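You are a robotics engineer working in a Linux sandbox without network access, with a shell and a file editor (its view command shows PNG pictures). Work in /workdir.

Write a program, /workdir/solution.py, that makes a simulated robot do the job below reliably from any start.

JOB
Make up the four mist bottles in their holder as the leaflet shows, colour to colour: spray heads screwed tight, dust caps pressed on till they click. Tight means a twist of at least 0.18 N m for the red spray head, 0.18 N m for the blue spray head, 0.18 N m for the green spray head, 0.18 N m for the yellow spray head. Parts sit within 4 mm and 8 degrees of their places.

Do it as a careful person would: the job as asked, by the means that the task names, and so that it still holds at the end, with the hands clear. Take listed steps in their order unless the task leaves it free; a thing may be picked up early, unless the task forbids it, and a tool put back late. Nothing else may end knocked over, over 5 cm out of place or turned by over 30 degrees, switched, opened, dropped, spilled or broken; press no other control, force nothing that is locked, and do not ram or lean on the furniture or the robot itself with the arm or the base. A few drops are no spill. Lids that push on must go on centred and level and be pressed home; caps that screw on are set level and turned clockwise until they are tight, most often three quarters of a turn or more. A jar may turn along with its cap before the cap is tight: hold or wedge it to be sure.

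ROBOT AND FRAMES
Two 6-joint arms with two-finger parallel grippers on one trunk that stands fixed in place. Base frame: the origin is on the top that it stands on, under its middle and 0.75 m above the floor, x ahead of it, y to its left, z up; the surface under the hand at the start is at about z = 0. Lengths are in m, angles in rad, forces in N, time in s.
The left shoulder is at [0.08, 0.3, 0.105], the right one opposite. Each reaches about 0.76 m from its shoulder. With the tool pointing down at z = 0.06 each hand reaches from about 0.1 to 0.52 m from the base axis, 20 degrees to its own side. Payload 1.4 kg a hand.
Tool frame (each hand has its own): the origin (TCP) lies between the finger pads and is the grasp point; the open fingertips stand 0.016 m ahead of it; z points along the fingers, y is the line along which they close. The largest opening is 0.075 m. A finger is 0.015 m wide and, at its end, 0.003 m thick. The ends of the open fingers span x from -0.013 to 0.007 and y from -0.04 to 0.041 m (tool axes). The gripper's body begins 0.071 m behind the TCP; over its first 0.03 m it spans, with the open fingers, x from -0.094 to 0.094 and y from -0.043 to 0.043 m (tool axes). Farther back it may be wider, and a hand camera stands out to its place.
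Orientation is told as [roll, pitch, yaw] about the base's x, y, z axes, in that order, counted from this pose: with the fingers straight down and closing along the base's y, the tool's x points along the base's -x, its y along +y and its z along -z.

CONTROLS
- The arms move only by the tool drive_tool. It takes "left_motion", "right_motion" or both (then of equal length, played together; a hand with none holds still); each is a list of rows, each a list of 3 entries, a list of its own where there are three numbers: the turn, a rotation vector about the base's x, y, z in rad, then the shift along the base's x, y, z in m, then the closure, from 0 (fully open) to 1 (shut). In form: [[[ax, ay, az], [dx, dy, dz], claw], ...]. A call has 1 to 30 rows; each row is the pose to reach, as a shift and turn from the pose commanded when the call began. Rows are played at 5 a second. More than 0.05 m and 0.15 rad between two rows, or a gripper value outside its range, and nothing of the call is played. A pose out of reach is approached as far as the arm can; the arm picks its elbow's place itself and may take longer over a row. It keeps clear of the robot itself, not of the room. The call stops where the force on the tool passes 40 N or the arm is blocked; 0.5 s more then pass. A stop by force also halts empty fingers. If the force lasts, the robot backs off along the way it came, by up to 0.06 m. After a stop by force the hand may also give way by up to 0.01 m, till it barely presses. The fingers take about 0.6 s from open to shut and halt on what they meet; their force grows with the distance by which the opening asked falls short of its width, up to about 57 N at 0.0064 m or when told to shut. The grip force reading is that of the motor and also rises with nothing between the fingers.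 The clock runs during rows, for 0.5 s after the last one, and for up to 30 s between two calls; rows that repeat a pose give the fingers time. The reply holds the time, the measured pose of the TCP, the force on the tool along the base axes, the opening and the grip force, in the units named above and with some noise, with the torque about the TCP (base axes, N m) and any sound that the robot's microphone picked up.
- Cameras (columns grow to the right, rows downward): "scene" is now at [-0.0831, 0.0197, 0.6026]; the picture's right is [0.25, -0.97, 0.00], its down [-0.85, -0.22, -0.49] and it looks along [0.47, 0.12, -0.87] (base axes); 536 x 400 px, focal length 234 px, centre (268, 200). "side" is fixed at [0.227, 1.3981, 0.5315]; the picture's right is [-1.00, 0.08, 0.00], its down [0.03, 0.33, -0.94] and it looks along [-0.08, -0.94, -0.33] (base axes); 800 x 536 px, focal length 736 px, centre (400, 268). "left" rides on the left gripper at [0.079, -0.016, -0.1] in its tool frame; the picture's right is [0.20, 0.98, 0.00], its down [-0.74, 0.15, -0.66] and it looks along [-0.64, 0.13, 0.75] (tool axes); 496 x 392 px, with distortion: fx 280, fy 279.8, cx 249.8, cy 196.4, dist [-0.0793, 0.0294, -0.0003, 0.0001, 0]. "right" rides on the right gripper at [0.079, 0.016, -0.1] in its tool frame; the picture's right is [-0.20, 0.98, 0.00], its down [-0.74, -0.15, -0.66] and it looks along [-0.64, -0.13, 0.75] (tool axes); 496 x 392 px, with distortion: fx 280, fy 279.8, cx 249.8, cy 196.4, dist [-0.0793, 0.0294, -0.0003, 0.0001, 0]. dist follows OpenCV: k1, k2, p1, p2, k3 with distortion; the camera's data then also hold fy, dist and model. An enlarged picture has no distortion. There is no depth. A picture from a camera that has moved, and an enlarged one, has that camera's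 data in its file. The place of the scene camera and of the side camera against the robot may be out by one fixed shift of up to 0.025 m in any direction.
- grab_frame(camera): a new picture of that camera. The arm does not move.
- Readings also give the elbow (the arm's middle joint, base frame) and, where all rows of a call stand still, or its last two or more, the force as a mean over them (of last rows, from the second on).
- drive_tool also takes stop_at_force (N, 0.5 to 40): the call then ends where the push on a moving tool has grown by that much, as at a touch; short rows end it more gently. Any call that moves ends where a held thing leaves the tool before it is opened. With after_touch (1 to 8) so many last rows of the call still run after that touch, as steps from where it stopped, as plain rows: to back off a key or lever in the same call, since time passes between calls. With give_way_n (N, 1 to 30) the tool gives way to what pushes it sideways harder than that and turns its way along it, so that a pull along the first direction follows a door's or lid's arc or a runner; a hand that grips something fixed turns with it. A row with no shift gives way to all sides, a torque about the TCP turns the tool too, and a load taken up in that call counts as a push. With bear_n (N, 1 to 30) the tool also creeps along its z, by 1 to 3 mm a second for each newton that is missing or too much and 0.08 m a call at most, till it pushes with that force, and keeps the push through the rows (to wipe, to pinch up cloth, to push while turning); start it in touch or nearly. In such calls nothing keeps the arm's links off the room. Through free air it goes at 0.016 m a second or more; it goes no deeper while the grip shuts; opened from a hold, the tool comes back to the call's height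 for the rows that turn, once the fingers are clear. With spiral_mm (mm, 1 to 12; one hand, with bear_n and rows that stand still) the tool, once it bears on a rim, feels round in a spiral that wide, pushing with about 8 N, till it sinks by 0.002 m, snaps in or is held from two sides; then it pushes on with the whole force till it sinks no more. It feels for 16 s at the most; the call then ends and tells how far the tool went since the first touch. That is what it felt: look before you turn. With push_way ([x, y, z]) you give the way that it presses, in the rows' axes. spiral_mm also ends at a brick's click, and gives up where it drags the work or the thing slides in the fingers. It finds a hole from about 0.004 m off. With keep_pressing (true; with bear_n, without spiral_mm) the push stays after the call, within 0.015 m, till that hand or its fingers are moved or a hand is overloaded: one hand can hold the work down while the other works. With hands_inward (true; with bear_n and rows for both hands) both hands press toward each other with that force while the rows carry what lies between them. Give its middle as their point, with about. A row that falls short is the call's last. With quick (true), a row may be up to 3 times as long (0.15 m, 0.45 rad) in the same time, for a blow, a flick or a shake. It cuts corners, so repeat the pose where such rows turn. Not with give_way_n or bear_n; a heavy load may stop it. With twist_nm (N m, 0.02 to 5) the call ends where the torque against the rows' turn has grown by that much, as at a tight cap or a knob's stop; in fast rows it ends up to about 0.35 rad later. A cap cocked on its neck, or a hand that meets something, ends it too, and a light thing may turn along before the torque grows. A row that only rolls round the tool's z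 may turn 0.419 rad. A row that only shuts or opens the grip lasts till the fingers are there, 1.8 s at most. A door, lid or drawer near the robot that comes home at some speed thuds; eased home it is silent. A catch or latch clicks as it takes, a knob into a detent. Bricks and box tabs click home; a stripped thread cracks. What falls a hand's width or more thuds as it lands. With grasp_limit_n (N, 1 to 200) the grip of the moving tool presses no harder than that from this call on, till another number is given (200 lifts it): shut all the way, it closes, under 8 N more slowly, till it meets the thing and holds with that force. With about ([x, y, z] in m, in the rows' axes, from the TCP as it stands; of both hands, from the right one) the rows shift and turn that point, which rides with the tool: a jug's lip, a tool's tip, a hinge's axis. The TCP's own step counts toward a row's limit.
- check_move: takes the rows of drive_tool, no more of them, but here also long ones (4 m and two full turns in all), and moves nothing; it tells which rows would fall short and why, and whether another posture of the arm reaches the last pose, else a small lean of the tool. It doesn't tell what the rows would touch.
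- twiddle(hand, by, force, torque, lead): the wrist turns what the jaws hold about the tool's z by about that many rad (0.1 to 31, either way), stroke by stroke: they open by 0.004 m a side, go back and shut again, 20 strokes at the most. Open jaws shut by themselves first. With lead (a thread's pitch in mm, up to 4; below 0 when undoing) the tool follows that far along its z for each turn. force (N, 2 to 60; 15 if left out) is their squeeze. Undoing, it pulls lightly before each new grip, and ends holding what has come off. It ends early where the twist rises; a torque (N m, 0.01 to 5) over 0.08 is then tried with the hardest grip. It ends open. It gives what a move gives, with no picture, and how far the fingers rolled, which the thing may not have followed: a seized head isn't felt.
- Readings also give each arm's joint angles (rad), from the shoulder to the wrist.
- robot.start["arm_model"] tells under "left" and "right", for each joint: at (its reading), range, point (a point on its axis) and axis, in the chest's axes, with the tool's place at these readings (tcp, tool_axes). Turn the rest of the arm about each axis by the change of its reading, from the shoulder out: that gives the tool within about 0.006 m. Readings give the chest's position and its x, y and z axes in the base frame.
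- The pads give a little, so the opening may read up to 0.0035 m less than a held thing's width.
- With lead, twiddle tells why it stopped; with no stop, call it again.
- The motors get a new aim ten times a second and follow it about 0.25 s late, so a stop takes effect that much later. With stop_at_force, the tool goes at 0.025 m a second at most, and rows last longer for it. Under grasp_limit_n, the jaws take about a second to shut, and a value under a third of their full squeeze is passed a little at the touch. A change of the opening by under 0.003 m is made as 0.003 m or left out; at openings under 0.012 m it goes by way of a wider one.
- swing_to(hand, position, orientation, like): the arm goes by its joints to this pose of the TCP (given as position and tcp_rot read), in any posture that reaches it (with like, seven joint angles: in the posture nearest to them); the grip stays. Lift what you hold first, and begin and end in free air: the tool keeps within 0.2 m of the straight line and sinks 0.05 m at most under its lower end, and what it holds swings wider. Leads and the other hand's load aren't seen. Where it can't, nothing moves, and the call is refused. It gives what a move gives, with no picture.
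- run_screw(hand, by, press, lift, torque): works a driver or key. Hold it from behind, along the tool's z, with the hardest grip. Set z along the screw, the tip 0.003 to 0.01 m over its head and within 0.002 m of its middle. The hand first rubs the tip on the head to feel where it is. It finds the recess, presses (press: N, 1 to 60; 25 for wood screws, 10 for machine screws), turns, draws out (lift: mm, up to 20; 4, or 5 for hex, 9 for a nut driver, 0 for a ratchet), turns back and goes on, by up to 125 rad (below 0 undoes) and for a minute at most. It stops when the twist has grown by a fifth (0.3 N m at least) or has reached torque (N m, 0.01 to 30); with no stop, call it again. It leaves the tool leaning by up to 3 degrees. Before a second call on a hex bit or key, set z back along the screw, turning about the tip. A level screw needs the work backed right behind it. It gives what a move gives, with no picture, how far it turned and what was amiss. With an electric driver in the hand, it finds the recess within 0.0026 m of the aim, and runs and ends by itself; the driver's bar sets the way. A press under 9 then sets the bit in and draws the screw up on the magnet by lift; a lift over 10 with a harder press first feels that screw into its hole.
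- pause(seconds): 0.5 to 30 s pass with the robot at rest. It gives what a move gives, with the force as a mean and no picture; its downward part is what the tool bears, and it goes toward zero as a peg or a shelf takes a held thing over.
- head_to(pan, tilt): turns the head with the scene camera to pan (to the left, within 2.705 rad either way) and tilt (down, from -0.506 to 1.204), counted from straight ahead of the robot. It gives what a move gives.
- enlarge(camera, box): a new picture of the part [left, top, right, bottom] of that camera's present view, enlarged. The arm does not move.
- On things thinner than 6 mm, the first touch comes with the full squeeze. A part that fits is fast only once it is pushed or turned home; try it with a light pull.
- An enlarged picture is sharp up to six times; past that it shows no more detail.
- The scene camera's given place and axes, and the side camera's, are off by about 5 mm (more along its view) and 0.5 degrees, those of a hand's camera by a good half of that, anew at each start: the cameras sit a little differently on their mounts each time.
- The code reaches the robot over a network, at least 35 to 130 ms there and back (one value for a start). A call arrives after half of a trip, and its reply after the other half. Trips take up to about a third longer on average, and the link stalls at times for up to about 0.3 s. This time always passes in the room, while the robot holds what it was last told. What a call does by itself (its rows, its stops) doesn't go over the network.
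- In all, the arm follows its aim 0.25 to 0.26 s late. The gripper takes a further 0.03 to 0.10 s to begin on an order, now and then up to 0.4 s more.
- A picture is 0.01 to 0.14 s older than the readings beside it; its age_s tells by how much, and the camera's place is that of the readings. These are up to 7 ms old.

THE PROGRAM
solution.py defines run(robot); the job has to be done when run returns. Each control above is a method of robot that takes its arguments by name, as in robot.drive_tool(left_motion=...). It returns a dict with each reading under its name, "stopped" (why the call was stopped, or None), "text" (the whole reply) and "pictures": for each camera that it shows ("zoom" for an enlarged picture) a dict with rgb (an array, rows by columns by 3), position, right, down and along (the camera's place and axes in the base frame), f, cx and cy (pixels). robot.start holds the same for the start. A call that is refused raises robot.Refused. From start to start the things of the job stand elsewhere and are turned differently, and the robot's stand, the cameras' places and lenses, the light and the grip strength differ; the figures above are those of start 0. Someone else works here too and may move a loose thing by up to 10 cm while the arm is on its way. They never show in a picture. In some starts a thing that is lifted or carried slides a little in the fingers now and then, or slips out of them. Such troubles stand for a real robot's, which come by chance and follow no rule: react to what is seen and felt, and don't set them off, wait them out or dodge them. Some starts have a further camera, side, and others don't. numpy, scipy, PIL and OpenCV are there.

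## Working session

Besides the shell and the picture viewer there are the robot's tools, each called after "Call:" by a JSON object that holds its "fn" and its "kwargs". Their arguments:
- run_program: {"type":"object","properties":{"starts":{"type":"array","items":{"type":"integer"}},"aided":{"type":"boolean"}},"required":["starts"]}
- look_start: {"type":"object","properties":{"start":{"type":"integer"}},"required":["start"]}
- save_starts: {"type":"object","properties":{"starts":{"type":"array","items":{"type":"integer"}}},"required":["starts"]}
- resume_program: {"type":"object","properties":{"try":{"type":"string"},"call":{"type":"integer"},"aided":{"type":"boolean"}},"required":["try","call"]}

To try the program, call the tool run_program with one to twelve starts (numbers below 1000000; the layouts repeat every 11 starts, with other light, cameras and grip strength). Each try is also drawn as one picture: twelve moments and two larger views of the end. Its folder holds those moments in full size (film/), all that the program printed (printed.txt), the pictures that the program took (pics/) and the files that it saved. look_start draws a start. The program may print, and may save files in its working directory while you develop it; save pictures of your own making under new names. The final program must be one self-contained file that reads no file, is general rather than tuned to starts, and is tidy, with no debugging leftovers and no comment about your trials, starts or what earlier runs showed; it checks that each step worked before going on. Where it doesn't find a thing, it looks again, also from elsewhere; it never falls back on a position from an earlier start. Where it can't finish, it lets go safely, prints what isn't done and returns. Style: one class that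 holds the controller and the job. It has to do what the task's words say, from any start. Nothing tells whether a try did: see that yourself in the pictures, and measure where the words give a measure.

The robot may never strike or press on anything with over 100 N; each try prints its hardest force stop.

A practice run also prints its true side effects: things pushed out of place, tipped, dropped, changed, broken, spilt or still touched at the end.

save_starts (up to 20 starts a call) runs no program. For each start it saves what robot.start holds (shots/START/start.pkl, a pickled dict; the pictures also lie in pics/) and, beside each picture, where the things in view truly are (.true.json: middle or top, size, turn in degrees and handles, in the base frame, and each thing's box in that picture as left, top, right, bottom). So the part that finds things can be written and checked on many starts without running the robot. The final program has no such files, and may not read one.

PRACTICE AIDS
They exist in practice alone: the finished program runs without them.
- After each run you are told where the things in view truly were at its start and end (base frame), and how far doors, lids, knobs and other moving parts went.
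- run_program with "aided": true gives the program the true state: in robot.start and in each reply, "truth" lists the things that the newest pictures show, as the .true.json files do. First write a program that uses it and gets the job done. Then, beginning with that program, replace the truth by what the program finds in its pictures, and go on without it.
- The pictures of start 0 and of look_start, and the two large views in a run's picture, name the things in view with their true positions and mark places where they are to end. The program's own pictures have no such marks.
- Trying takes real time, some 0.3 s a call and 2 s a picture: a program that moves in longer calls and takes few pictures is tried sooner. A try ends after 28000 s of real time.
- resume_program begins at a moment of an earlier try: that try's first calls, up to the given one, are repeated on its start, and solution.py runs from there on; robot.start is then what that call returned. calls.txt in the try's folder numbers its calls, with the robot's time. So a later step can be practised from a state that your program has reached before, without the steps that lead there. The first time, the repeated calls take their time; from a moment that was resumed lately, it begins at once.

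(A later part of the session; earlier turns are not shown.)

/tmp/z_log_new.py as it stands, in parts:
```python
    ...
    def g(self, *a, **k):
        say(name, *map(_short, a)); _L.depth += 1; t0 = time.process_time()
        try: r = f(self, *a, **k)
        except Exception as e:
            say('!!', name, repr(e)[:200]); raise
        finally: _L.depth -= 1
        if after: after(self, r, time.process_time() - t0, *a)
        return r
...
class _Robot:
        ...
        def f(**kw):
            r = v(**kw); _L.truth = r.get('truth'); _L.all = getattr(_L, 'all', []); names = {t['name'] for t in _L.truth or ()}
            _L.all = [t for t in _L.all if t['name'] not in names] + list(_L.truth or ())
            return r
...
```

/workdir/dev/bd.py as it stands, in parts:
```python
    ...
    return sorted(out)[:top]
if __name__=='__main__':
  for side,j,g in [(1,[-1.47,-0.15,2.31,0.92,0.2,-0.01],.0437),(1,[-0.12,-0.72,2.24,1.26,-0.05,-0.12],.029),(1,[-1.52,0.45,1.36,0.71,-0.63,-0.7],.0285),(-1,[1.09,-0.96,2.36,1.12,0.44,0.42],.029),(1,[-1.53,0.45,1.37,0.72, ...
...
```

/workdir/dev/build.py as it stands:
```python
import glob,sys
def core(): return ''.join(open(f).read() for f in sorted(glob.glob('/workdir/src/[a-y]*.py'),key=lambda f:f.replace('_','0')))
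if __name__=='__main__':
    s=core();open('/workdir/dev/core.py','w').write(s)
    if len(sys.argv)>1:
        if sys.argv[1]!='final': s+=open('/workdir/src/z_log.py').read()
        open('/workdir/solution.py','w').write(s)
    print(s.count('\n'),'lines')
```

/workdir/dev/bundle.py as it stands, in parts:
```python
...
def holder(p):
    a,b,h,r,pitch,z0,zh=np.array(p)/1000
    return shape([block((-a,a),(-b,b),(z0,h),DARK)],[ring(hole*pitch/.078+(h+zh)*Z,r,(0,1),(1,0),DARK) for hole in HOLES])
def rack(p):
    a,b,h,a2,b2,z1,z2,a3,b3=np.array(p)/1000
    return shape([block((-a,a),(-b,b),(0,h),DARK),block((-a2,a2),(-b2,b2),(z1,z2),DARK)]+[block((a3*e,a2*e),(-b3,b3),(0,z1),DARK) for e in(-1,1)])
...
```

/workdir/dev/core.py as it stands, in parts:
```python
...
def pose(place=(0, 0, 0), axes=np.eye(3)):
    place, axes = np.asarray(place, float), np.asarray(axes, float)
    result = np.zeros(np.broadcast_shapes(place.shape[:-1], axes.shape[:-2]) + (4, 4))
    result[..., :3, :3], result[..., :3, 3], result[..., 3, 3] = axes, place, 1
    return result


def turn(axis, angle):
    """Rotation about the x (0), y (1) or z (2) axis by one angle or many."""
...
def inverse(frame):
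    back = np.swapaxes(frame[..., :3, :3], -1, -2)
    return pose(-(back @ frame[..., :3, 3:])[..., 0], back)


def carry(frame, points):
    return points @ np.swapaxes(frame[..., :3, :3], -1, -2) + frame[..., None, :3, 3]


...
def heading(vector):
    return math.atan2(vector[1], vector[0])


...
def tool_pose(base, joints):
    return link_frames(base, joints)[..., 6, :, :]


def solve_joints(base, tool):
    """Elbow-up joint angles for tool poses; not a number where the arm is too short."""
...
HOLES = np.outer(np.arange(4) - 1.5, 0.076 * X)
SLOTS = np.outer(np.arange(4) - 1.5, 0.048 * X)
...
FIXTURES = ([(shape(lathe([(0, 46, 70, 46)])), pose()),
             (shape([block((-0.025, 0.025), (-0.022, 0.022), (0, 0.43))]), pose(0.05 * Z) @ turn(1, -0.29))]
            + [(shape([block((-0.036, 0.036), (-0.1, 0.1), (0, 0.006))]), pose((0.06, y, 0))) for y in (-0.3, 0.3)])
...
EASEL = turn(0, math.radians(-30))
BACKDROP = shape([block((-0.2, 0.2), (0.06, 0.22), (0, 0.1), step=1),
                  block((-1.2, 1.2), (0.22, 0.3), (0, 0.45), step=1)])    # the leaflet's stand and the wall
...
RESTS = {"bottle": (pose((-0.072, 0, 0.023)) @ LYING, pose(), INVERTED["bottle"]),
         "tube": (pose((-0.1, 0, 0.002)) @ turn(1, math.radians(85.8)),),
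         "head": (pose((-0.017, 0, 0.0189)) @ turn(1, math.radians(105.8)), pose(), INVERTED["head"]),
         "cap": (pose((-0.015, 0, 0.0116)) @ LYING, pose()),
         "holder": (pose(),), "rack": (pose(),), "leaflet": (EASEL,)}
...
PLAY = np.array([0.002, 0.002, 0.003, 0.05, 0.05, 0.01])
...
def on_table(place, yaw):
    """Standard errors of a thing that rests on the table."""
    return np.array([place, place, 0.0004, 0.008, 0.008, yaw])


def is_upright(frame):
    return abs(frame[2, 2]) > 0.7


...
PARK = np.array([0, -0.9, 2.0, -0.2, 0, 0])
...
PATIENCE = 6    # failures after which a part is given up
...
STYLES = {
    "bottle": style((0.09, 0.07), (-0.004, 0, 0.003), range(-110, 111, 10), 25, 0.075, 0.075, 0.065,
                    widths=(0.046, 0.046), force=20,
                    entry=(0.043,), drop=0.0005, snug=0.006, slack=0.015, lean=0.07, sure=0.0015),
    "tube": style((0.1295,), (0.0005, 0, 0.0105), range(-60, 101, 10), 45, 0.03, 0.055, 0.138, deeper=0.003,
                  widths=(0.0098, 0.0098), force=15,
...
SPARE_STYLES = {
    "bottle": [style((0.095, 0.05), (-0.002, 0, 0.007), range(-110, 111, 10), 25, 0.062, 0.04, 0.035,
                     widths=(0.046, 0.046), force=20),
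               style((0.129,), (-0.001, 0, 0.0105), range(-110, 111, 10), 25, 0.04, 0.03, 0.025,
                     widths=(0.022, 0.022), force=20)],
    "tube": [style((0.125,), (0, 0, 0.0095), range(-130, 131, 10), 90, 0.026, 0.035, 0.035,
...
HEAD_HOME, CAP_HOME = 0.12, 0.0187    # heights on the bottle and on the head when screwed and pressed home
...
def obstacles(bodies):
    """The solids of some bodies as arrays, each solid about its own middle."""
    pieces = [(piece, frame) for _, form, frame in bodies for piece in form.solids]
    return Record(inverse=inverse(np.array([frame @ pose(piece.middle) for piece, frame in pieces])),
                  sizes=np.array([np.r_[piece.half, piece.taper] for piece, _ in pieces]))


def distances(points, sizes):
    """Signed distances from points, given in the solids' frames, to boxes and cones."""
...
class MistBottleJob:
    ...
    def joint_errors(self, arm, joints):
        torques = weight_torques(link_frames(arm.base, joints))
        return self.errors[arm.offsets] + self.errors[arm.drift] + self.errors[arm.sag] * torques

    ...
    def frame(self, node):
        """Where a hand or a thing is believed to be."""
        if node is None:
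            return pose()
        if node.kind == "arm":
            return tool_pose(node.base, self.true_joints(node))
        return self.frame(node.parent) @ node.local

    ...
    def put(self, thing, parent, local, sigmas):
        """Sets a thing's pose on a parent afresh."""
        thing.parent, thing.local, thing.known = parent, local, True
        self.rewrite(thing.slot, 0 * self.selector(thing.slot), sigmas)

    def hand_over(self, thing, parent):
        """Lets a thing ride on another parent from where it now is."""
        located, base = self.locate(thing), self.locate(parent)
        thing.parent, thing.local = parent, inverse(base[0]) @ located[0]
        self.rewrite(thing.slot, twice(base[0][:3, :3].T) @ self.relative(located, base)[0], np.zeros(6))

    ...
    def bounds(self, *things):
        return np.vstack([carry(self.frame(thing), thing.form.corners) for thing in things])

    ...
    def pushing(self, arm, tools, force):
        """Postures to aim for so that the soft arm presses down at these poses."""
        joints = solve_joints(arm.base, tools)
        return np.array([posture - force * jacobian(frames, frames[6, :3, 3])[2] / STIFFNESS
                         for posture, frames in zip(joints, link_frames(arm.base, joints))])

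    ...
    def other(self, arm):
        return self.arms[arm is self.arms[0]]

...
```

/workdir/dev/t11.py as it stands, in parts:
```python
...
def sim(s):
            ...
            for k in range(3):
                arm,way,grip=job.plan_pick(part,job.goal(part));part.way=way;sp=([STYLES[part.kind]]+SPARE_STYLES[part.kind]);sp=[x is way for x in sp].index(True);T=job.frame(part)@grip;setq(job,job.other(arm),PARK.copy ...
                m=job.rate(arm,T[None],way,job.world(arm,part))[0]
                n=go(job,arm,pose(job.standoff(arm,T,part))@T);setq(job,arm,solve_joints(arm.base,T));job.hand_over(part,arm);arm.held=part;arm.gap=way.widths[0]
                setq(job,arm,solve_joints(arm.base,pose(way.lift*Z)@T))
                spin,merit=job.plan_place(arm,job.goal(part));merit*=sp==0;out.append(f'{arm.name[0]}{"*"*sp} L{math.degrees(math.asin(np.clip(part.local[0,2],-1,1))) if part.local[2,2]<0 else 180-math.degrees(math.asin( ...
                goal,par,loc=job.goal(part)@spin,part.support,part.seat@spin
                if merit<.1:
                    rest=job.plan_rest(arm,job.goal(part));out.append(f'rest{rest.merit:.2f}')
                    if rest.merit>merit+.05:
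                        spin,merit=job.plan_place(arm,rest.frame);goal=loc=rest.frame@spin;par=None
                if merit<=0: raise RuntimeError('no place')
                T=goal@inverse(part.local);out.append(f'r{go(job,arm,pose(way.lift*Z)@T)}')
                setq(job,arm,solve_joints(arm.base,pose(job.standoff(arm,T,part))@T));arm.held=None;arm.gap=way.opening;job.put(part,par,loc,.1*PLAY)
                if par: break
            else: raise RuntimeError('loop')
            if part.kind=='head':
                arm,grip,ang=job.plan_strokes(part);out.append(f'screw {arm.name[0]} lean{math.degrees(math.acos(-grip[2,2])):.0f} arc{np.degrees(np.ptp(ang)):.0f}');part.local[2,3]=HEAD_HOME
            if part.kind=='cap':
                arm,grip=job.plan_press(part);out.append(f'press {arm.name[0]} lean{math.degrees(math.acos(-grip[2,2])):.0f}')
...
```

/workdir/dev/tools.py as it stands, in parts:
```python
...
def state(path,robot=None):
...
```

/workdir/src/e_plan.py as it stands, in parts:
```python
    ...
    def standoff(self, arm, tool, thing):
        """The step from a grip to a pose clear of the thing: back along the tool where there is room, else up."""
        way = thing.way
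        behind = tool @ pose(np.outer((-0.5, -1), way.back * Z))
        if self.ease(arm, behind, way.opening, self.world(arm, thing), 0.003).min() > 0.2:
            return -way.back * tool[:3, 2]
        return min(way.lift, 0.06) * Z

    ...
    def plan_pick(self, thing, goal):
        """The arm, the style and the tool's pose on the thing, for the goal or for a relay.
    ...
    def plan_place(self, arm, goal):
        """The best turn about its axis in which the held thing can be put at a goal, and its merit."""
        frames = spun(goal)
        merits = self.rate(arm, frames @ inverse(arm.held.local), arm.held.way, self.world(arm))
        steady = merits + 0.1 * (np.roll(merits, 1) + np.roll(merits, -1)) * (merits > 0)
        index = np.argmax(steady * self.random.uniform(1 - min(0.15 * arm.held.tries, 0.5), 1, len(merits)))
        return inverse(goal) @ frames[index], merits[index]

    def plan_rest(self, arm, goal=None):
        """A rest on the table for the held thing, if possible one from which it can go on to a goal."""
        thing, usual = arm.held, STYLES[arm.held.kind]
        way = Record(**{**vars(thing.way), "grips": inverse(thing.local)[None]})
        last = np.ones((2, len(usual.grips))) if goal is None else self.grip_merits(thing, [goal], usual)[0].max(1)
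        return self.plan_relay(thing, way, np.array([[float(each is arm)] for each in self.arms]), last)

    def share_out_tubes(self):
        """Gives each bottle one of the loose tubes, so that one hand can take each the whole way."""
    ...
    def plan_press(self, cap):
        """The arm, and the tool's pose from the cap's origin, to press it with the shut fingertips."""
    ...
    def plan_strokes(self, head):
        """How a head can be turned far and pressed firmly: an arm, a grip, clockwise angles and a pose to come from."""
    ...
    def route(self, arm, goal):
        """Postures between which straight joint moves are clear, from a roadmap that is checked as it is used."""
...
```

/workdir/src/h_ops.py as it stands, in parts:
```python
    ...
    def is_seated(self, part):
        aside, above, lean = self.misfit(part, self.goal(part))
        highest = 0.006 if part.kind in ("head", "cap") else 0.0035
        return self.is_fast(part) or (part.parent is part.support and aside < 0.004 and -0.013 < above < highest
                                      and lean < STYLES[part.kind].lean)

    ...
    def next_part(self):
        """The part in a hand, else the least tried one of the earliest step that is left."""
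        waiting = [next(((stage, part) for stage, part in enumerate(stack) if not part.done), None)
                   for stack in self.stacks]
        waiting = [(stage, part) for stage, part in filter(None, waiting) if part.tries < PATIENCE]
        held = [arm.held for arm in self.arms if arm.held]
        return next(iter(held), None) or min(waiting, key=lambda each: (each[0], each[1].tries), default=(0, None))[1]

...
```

```bash
cd /workdir/dev; export PYTHONPATH=$PYTHONPATH:/workdir/dev:/workdir OPENBLAS_NUM_THREADS=1; cat > t46.py <<'EOF'
from tools import *
# geometry statistics of the 11 layouts
for s in range(96,107):
    job=state(min(glob.glob(f'/workdir/runs/047_start{s}/ck/t*.pkl'),key=lambda f:int(f.split('/t')[-1][:-4])))
    B=np.array([[.06,.3],[.06,-.3]])
    def d(p): return np.linalg.norm(B-p[:2],axis=1)
    H=job.frame(job.holder);holes=carry(H,HOLES);R=job.frame(job.rack);L=job.frame(job.leaflet)
    mid=lambda t:job.bounds(t).mean(0)
    o=f'{s%11:2d} holder {H[:2,3].round(2)} {math.degrees(heading(H[:3,0])):4.0f} holes {min(d(h).min() for h in holes):.2f}-{max(d(h).min() for h in holes):.2f} rack {R[:2,3].round(2)} {math.degrees(heading(R[:3,0]))%180:3.0f} leaf {L[:2,3].round(2)} {math.degrees(heading(L[:3,0])):4.0f}'
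    for nm,T in(('b',job.bottles),('h',job.heads),('c',job.caps)):
        P=[mid(t) for t in T];o+=f' {nm} {min(d(p).min() for p in P):.2f}-{max(d(p).min() for p in P):.2f}'
    T=job.bottles+job.heads+job.caps;P=np.array([mid(t) for t in T])[:,:2];D=np.linalg.norm(P[:,None]-P,axis=2)+np.eye(12)
    W=obstacles([(t,t.form,job.frame(t)) for t in (job.holder,job.rack)]);S=distances(carry(W.inverse,np.c_[P,np.full(12,.003)]),W.sizes[:,None]).min(0)
    print(o,f'bb {D[:4,:4].min():.3f} bs {D[:4,4:].min():.3f} ss {D[4:,4:].min():.3f} stand-b {S[:4].min():.3f} stand-s {S[4:].min():.3f} trunk {np.linalg.norm(P,axis=1).min():.2f} lying {sum(not is_upright(job.frame(b)) for b in job.bottles)} up {sum(is_upright(job.frame(b)) for b in job.heads+job.caps)}')
EOF
python t46.py
```

```text
 8 holder [ 0.28 -0.13]  -90 holes 0.23-0.36 rack [ 0.33 -0.48] 105 leaf [ 0.52 -0.11]  -96 b 0.18-0.40 h 0.15-0.36 c 0.38-0.51 bb 0.191 bs 0.071 ss 0.063 stand-b 0.063 stand-s 0.069 trunk 0.23 lying 0 up 0
 9 holder [0.19 0.51]  175 holes 0.22-0.31 rack [0.4  0.04]  91 leaf [0.52 0.33]  -76 b 0.36-0.59 h 0.18-0.30 c 0.18-0.36 bb 0.170 bs 0.224 ss 0.054 stand-b 0.059 stand-s 0.073 trunk 0.13 lying 0 up 0
10 holder [0.29 0.22]  -29 holes 0.13-0.35 rack [ 0.21 -0.07]  30 leaf [0.55 0.09] -127 b 0.44-0.65 h 0.14-0.24 c 0.18-0.33 bb 0.123 bs 0.380 ss 0.066 stand-b 0.115 stand-s 0.053 trunk 0.10 lying 0 up 0
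 0 holder [0.32 0.14]  -90 holes 0.27-0.38 rack [ 0.44 -0.23] 115 leaf [0.49 0.13]  -84 b 0.12-0.32 h 0.12-0.46 c 0.21-0.31 bb 0.157 bs 0.132 ss 0.056 stand-b 0.076 stand-s 0.055 trunk 0.18 lying 0 up 0
 1 holder [ 0.28 -0.17]   10 holes 0.16-0.37 rack [ 0.37 -0.46]  93 leaf [ 0.5  -0.08]  -91 b 0.19-0.39 h 0.18-0.48 c 0.18-0.41 bb 0.091 bs 0.245 ss 0.067 stand-b 0.088 stand-s 0.063 trunk 0.17 lying 0 up 0
 2 holder [ 0.29 -0.23]  -85 holes 0.23-0.28 rack [ 0.35 -0.58]  87 leaf [ 0.41 -0.28]  -92 b 0.21-0.31 h 0.15-0.53 c 0.14-0.32 bb 0.086 bs 0.097 ss 0.098 stand-b 0.112 stand-s 0.049 trunk 0.12 lying 1 up 0
 3 holder [0.28 0.17]  -90 holes 0.22-0.33 rack [ 0.38 -0.15]  97 leaf [0.45 0.24]  -84 b 0.19-0.36 h 0.10-0.44 c 0.23-0.38 bb 0.108 bs 0.090 ss 0.076 stand-b 0.050 stand-s 0.042 trunk 0.10 lying 0 up 0
 4 holder [0.27 0.05]  -90 holes 0.25-0.36 rack [ 0.36 -0.3 ]  88 leaf [0.51 0.1 ]  -88 b 0.18-0.44 h 0.28-0.43 c 0.11-0.28 bb 0.177 bs 0.073 ss 0.068 stand-b 0.047 stand-s 0.056 trunk 0.11 lying 0 up 0
 5 holder [0.33 0.2 ]   89 holes 0.27-0.34 rack [ 0.43 -0.16]  90 leaf [0.5  0.22]  -88 b 0.14-0.38 h 0.20-0.44 c 0.21-0.37 bb 0.120 bs 0.086 ss 0.069 stand-b 0.063 stand-s 0.045 trunk 0.16 lying 0 up 0
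 6 holder [0.36 0.02]   97 holes 0.33-0.42 rack [ 0.37 -0.36]  82 leaf [0.46 0.08]  -85 b 0.19-0.30 h 0.12-0.43 c 0.12-0.27 bb 0.110 bs 0.082 ss 0.094 stand-b 0.071 stand-s 0.041 trunk 0.10 lying 0 up 0
 7 holder [0.29 0.29]  -92 holes 0.23-0.26 rack [ 0.43 -0.07]  93 leaf [0.49 0.39]  -87 b 0.17-0.47 h 0.11-0.30 c 0.31-0.39 bb 0.150 bs 0.232 ss 0.082 stand-b 0.052 stand-s 0.043 trunk 0.12 lying 0 up 0
```

```bash
cd /workdir/dev; export PYTHONPATH=$PYTHONPATH:/workdir/dev:/workdir OPENBLAS_NUM_THREADS=1; cat > t47.py <<'EOF'
from tools import *
import re,sys,traceback
def setq(job,arm,q): arm.joints=q-job.joint_errors(arm,q)
def go(job,arm,tool):
    q=solve_joints(arm.base,tool);r=job.route(arm,q) if not np.isnan(q).any() else []
    if not len(r): raise RuntimeError('no route')
    setq(job,arm,q);return len(r)
B=np.array([[.06,.3],[.06,-.3]])
def make(seed):
    R=np.random.default_rng(seed)
    job=state(min(glob.glob(f'/workdir/runs/047_start{96+seed%11}/ck/t*.pkl'),key=lambda f:int(f.split('/t')[-1][:-4])))
    for t in job.things: t.known=False;t.tries=0;t.done=False
    d=lambda p:np.linalg.norm(B-p[:2],axis=1).min()
    def room(pts,skip=None):
        W=obstacles([(t,t.form,job.frame(t)) for t in job.things if t.known and t.kind in('holder','rack','leaflet')]+[(None,f,p) for f,p in FIXTURES]+([(None,BACKDROP,job.frame(job.leaflet)@inverse(EASEL))] if job.leaflet.known else []))
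        return distances(carry(W.inverse,pts),W.sizes[:,None]).min()
    def foot(t,f): return carry(f,np.array(list(itertools.product(np.linspace(*t.form.corners[[0,-1],0],12),t.form.corners[[0,-1],1],[.003]))))
    odd=R.random()<.5
    while True:
        for t in job.things: t.known=False
        y0=R.uniform(-.3,.35)
        L=pose((R.uniform(.45,.55),y0+R.uniform(-.08,.1),0))@turn(2,math.radians(-90+R.normal(0,12 if odd else 4)))@EASEL
        job.put(job.leaflet,None,L,on_table(1e-3,.01));job.leaflet.known=True
        H=pose((R.uniform(.18,.36),y0+R.normal(0,.1),0))@turn(2,R.uniform(0,6.28)) if odd else pose((R.uniform(.27,.37),y0,0))@turn(2,math.radians(R.choice([90,-90])+R.normal(0,4)))
        if room(foot(job.holder,H))<.02 or max(map(d,carry(H,HOLES)))>.45: continue
        job.put(job.holder,None,H,on_table(1e-3,.01));job.holder.known=True
        K=pose((R.uniform(.2 if odd else .33,.44),H[1,3]-R.uniform(.27,.45),0))@turn(2,R.uniform(0,3.14) if odd and R.random()<.5 else math.radians(R.normal(93,10)))
        if room(foot(job.rack,K))<.025 or max(map(d,carry(K,SLOTS)))>.5: continue
        job.put(job.rack,None,K,on_table(1e-3,.01));job.rack.known=True;break
    for tube,slot in zip(job.tubes,SLOTS): job.put(tube,job.rack,pose(slot+.011*Z),.1*PLAY);tube.known=True
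    P=[]
    for t in job.bottles+job.heads+job.caps:
        big=t.kind=='bottle'
        while True:
            c=(H if big else K)[1,3]+(.15 if big else .08)
            p=np.array([R.uniform(.02,.6),c+R.uniform(-.35,.35),.003]);lying=big and R.random()<.04
            f=pose(p*(1,1,0))@turn(2,R.uniform(0,6.28))@RESTS[t.kind][1 if big and not lying else 0]
            pts=carry(f,np.outer((0,.07,.135),Z))*(1,1,0)+.003*Z if lying else p[None]
            if not (.11<d(p)<(.62 if big else .53)) or np.linalg.norm(p)<.1 or room(pts)<(.047 if big else .041): continue
            x,y,_=carry(EASEL@inverse(L),p[None])[0]
            if y>(-.04 if abs(x)<.25 else .15): continue
            if any(np.linalg.norm(pts[:,None]-q,axis=2).min()<(.086 if b and big else .071 if b or big else .054) for q,b in P): continue
            P.append((pts,big));job.put(t,None,f,on_table(1e-3,.01));t.known=True;t.sense=5;break
    for a in job.arms: setq(job,a,PARK.copy());a.barred=[]
    job.desk=ConvexHull(np.vstack([job.bounds(t) for t in job.things if t.known]+[carry(f,o.corners) for o,f in FIXTURES[2:]])[:,:2]).equations
    job.info=f'holder {H[:2,3].round(2)} {math.degrees(heading(H[:3,0])):.0f} holes {min(map(d,carry(H,HOLES))):.3f}-{max(map(d,carry(H,HOLES))):.2f} rack {K[:2,3].round(2)} {math.degrees(heading(K[:3,0])):.0f}'
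    return job
lean=lambda g:math.degrees(math.acos(-g[2,2]))
def sim(s):
    job=make(s);notes=[];T0=time.process_time()
    while part:=job.next_part():
        if part.kind=='tube' and part.parent is job.rack: job.share_out_tubes();part=job.next_part()
        out=[];job.in_work=part;keep=part.parent,part.local.copy();where=job.bounds(part).mean(0)[:2].round(2)
        try:
            for k in range(4):
                if job.is_seated(part): break
                keep=part.parent,part.local.copy()
                arm,way,grip=job.plan_pick(part,job.goal(part));part.way=way;sp=[x is way for x in [STYLES[part.kind]]+SPARE_STYLES[part.kind]].index(True);T=job.frame(part)@grip;setq(job,job.other(arm),PARK.copy());arm.gap=way.opening
                go(job,arm,pose(job.standoff(arm,T,part))@T);job.hand_over(part,arm) if setq(job,arm,solve_joints(arm.base,T)) is None else 0;arm.held=part;arm.gap=way.widths[0]
                setq(job,arm,solve_joints(arm.base,pose(way.lift*Z)@T))
                spin,merit=job.plan_place(arm,job.goal(part));merit*=sp==0;out.append(f'{arm.name[0]}{"*"*sp}{merit:.2f}')
                goal,par,loc=job.goal(part)@spin,part.support,part.seat@spin
                if merit<.1:
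                    rest=job.plan_rest(arm,job.goal(part));out.append(f'rest{rest.merit:.2f}')
                    if rest.merit>merit+.05:
                        spin,merit=job.plan_place(arm,rest.frame);goal=loc=rest.frame@spin;par=None
                if merit<=0: raise RuntimeError('no place')
                T=goal@inverse(part.local);go(job,arm,pose(way.lift*Z)@T)
                setq(job,arm,solve_joints(arm.base,pose(job.standoff(arm,T,part))@T));arm.held=None;arm.gap=way.opening;job.put(part,par,loc,.1*PLAY);keep=part.parent,part.local.copy()
                if part.daring: out.append(f'DARING{part.daring*1e3:.0f}')
                part.daring=0
            else: raise RuntimeError('loop')
            if part.kind in('head','cap'):
                if part.kind=='head':
                    arm,grip,ang,entry=job.plan_strokes(part);T=pose(job.frame(part)[:3,3]);tools=T@turn(2,ang[:6])@grip;arm.gap=.046;E=T@entry
                else:
                    arm,grip=job.plan_press(part);tools=(pose(job.frame(part)[:3,3])@grip)[None];E=pose(.03*Z)@tools[0];arm.gap=0
                setq(job,job.other(arm),PARK.copy());go(job,arm,E)
                sh=np.linalg.norm((tool_pose(arm.base,job.pushing(arm,tools,25))-tools)[:,:3,3],axis=1).max()
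                if sh>.1 or (part.kind=='head' and len(ang)<7): out.append(f'PUSH {arm.name[0]} lean{lean(grip):.0f} {sh*1e3:.0f}mm'+(f' arc{len(ang)*10-10}' if part.kind=='head' else ''))
                part.local[2,3]=HEAD_HOME if part.kind=='head' else CAP_HOME
            part.done=True
        except RuntimeError as e:
            out.append('!! '+str(e)[:22]);part.tries+=1
            for a in job.arms:
                if a.held: a.held=None;job.put(part,*keep,.1*PLAY)
                setq(job,a,PARK.copy())
        if any(k in o for o in out for k in('!!','DARING','PUSH')) and part.tries in(0,1,PATIENCE) or part.done and part.tries: notes.append(f'{(part.colour or " ")[0]}{part.kind[:2]}@{where} t{part.tries} '+' '.join(out))
    left=[(p.colour or ' ')[0]+p.kind[:2] for st in job.stacks for p in st if not p.done]
    print(s,'FAIL '+','.join(left) if left else 'ok',job.info if notes else '',f'{time.process_time()-T0:.0f}s',*['\n     '+n for n in notes],flush=True)
if __name__=='__main__':
    for s in range(*map(int,sys.argv[1:])): sim(s)
EOF
timeout 560 python t47.py 0 40 2 > /tmp/o1.txt 2>&1 & timeout 560 python t47.py 1 40 2 > /tmp/o2.txt 2>&1; wait; cat /tmp/o1.txt /tmp/o2.txt | cut -c1-150 | head -90
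```

```text
0 ok holder [ 0.36 -0.12] -86 holes 0.315-0.41 rack [ 0.39 -0.56] 87 41s 
     rca@[ 0.31 -0.46] t0 r0.97 PUSH l lean30 104mm
2 ok holder [ 0.31 -0.14] 20 holes 0.189-0.41 rack [ 0.27 -0.53] 90 36s 
     yca@[ 0.46 -0.39] t0 r0.94 PUSH r lean30 104mm
4 ok  39s
6 ok holder [ 0.33 -0.08] 95 holes 0.304-0.38 rack [ 0.4  -0.37] 96 35s 
     gca@[ 0.31 -0.31] t0 r0.88 PUSH l lean30 105mm
8 ok  46s
10 ok  44s
12 ok  36s
14 ok holder [ 0.32 -0.07] 92 holes 0.295-0.38 rack [ 0.38 -0.44] 120 59s 
     gca@[ 0.29 -0.43] t1 r**0.00 rest0.86 !! no route 
     gca@[ 0.29 -0.43] t1 r**0.00 rest0.86 r0.96
16 ok  40s
18 ok  50s
20 ok  29s
22 ok  46s
24 ok  38s
1 ok holder [0.32 0.05] -90 holes 0.289-0.39 rack [ 0.37 -0.26] 90 36s 
     bca@[ 0.16 -0.35] t1 !! no grip takes the blue 
     bca@[ 0.16 -0.35] t1 r0.94 DARING3
3 ok holder [ 0.32 -0.12] -106 holes 0.239-0.41 rack [ 0.29 -0.41] 102 33s 
     rca@[ 0.09 -0.47] t0 r0.50 PUSH r lean30 103mm
5 ok  32s
7 ok  33s
9 ok holder [ 0.36 -0.11] -89 holes 0.312-0.42 rack [ 0.33 -0.46] 73 42s 
     rca@[ 0.02 -0.61] t0 r0.97 PUSH l lean30 104mm
11 ok  43s
13 ok  40s
15 ok  45s
17 ok holder [ 0.31 -0.2 ] -93 holes 0.242-0.34 rack [ 0.41 -0.47] 92 59s 
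     bhe@[ 0.5 -0.5] t1 !! no route 
     bhe@[ 0.5 -0.5] t2 r***0.00 rest0.91 r0.89
19 ok  43s
21 ok holder [0.37 0.09] 86 holes 0.330-0.41 rack [ 0.44 -0.3 ] 99 43s 
     rca@[ 0.18 -0.44] t0 r0.00 rest0.87 l0.97 PUSH r lean30 103mm
23 ok holder [0.36 0.12] 92 holes 0.299-0.42 rack [ 0.41 -0.24] 96 48s 
     rca@[ 0.16 -0.23] t0 r0.99 PUSH r lean30 102mm
```

```bash
cd /workdir/dev; export PYTHONPATH=$PYTHONPATH:/workdir/dev:/workdir OPENBLAS_NUM_THREADS=1; sed -i 's/    odd=R.random()<.5$/    odd=R.random()<.5 or seed>=1000/; s/>.45: continue$/>.45 or seed>=1000 and min(map(d,carry(H,HOLES)))>.15: continue/' t47.py; sed -i "s/if sh>.1 or/if sh>(.1 if part.kind=='head' else .14) or/" t47.py; timeout 570 python t47.py 1000 1040 2 > /tmp/o1.txt 2>&1 & timeout 570 python t47.py 1001 1040 2 > /tmp/o2.txt 2>&1; wait; cat /tmp/o1.txt /tmp/o2.txt | cut -c1-130 | head -70
```

```text
1000 ok  52s
1001 ok  44s
1003 ok  49s
1005 ok  214s
```

```bash
cd /workdir/dev; export PYTHONPATH=$PYTHONPATH:/workdir/dev:/workdir OPENBLAS_NUM_THREADS=1; cat > /tmp/d1.py <<'EOF'
import faulthandler,sys;faulthandler.dump_traceback_later(50,exit=True)
from t47 import *
t0=time.time();job=make(int(sys.argv[1]));print(job.info,time.time()-t0,flush=True)
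sim(int(sys.argv[1]))
EOF
python /tmp/d1.py 1002 2>&1 | cut -c1-150 | grep -v site-pack | head -12 & python /tmp/d1.py 1005 2>&1 | cut -c1-150 | grep -v site-pack | head -12; wait
```

```text
holder [0.2 0.3] -111 holes 0.130-0.21 rack [ 0.23 -0.14] 146 0.01595926284790039
Timeout (0:00:50)!
Thread 0x00007f711fea2780 (most recent call first):
  File "/workdir/dev/core.py", line 831 in clearance
  File "/workdir/dev/core.py", line 1345 in ease
  File "/workdir/dev/core.py", line 1363 in rate
  File "/workdir/dev/core.py", line 1377 in grip_merits
  File "/workdir/dev/core.py", line 1400 in plan_relay
  File "/workdir/dev/core.py", line 1425 in plan_pick
  File "/workdir/dev/t47.py", line 58 in sim
  File "/tmp/d1.py", line 4 in <module>
holder [ 0.2 -0.2] -91 holes 0.143-0.26 rack [ 0.3  -0.53] 104 0.013172149658203125
Timeout (0:00:50)!
Thread 0x00007f6cbd524780 (most recent call first):
  File "/workdir/dev/core.py", line 831 in clearance
  File "/workdir/dev/core.py", line 1345 in ease
  File "/workdir/dev/core.py", line 1363 in rate
  File "/workdir/dev/core.py", line 1377 in grip_merits
  File "/workdir/dev/core.py", line 1400 in plan_relay
  File "/workdir/dev/core.py", line 1425 in plan_pick
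  File "/workdir/dev/t47.py", line 58 in sim
  File "/tmp/d1.py", line 4 in <module>
```

```bash
cd /workdir/dev; export PYTHONPATH=$PYTHONPATH:/workdir/dev:/workdir OPENBLAS_NUM_THREADS=1; sed -i "s/PATIENCE=6/PATIENCE=6/; s/^if __name__=='__main__':/C.PATIENCE=PATIENCE=3\nif __name__=='__main__':/" t47.py; cat > /tmp/r.sh <<'EOF'
for s in "$@"; do timeout 280 python t47.py $s $((s+1)) || echo $s TIMEOUT; done
EOF
bash /tmp/r.sh 1002 1004 1006 1008 1010 1012 > /tmp/o1.txt 2>&1 & bash /tmp/r.sh 1007 1009 1011 1013 1015 1017 > /tmp/o2.txt 2>&1 & sleep 570; cat /tmp/o1.txt /tmp/o2.txt | cut -c1-130 | head -70
```

```text
1002 TIMEOUT
1004 ok  36s
1006 ok holder [0.19 0.26] -74 holes 0.123-0.23 rack [ 0.2  -0.08] 100 46s 
     bca@[ 0.26 -0.32] t0 r0.93 PUSH r lean60 236mm
1008 ok holder [ 0.19 -0.23] 95 holes 0.134-0.21 rack [ 0.28 -0.67] 76 204s 
      tu@[ 0.26 -0.74] t1 !! no grip takes the dip  
      tu@[ 0.26 -0.74] t1 r0.00 rest0.36 DARING3 l0.36 DARING3
1007 ok holder [0.2  0.25] 78 holes 0.148-0.20 rack [ 0.21 -0.04] 97 244s 
     yhe@[0.08 0.14] t1 l0.00 rest0.03 !! no place 
     yhe@[0.08 0.14] t1 l0.00 rest0.45 DARING3 r0.04 rest0.03 
     rca@[ 0.45 -0.24] t1 r0.26 !! no route 
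     rca@[ 0.45 -0.24] t1 r0.26
1009 ok  27s
1011 ok  65s
1013 ok  53s
1015 ok  46s
1017 ok holder [ 0.25 -0.18] 46 holes 0.117-0.34 rack [ 0.22 -0.59] 128 55s 
     rhe@[ 0.18 -0.4 ] t0 r0.00 rest0.90 l0.98 PUSH r lean15 33mm arc40 
     rca@[ 0.14 -0.71] t0 r0.00 rest0.88 l1.00 PUSH l lean50 196mm
```

```bash
pkill -f r.sh; pkill -f t47.py; cd /workdir/dev; cat /tmp/o1.txt | tail -4 | cut -c1-130; python build.py final; cp -r ../src src_bak8; cp ../solution.py final_v2.py; awk 'length>120{print FILENAME":"FNR}' ../solution.py
```

```text
     bca@[ 0.26 -0.32] t0 r0.93 PUSH r lean60 236mm
1008 ok holder [ 0.19 -0.23] 95 holes 0.134-0.21 rack [ 0.28 -0.67] 76 204s 
      tu@[ 0.26 -0.74] t1 !! no grip takes the dip  
      tu@[ 0.26 -0.74] t1 r0.00 rest0.36 DARING3 l0.36 DARING3
2214 lines
```

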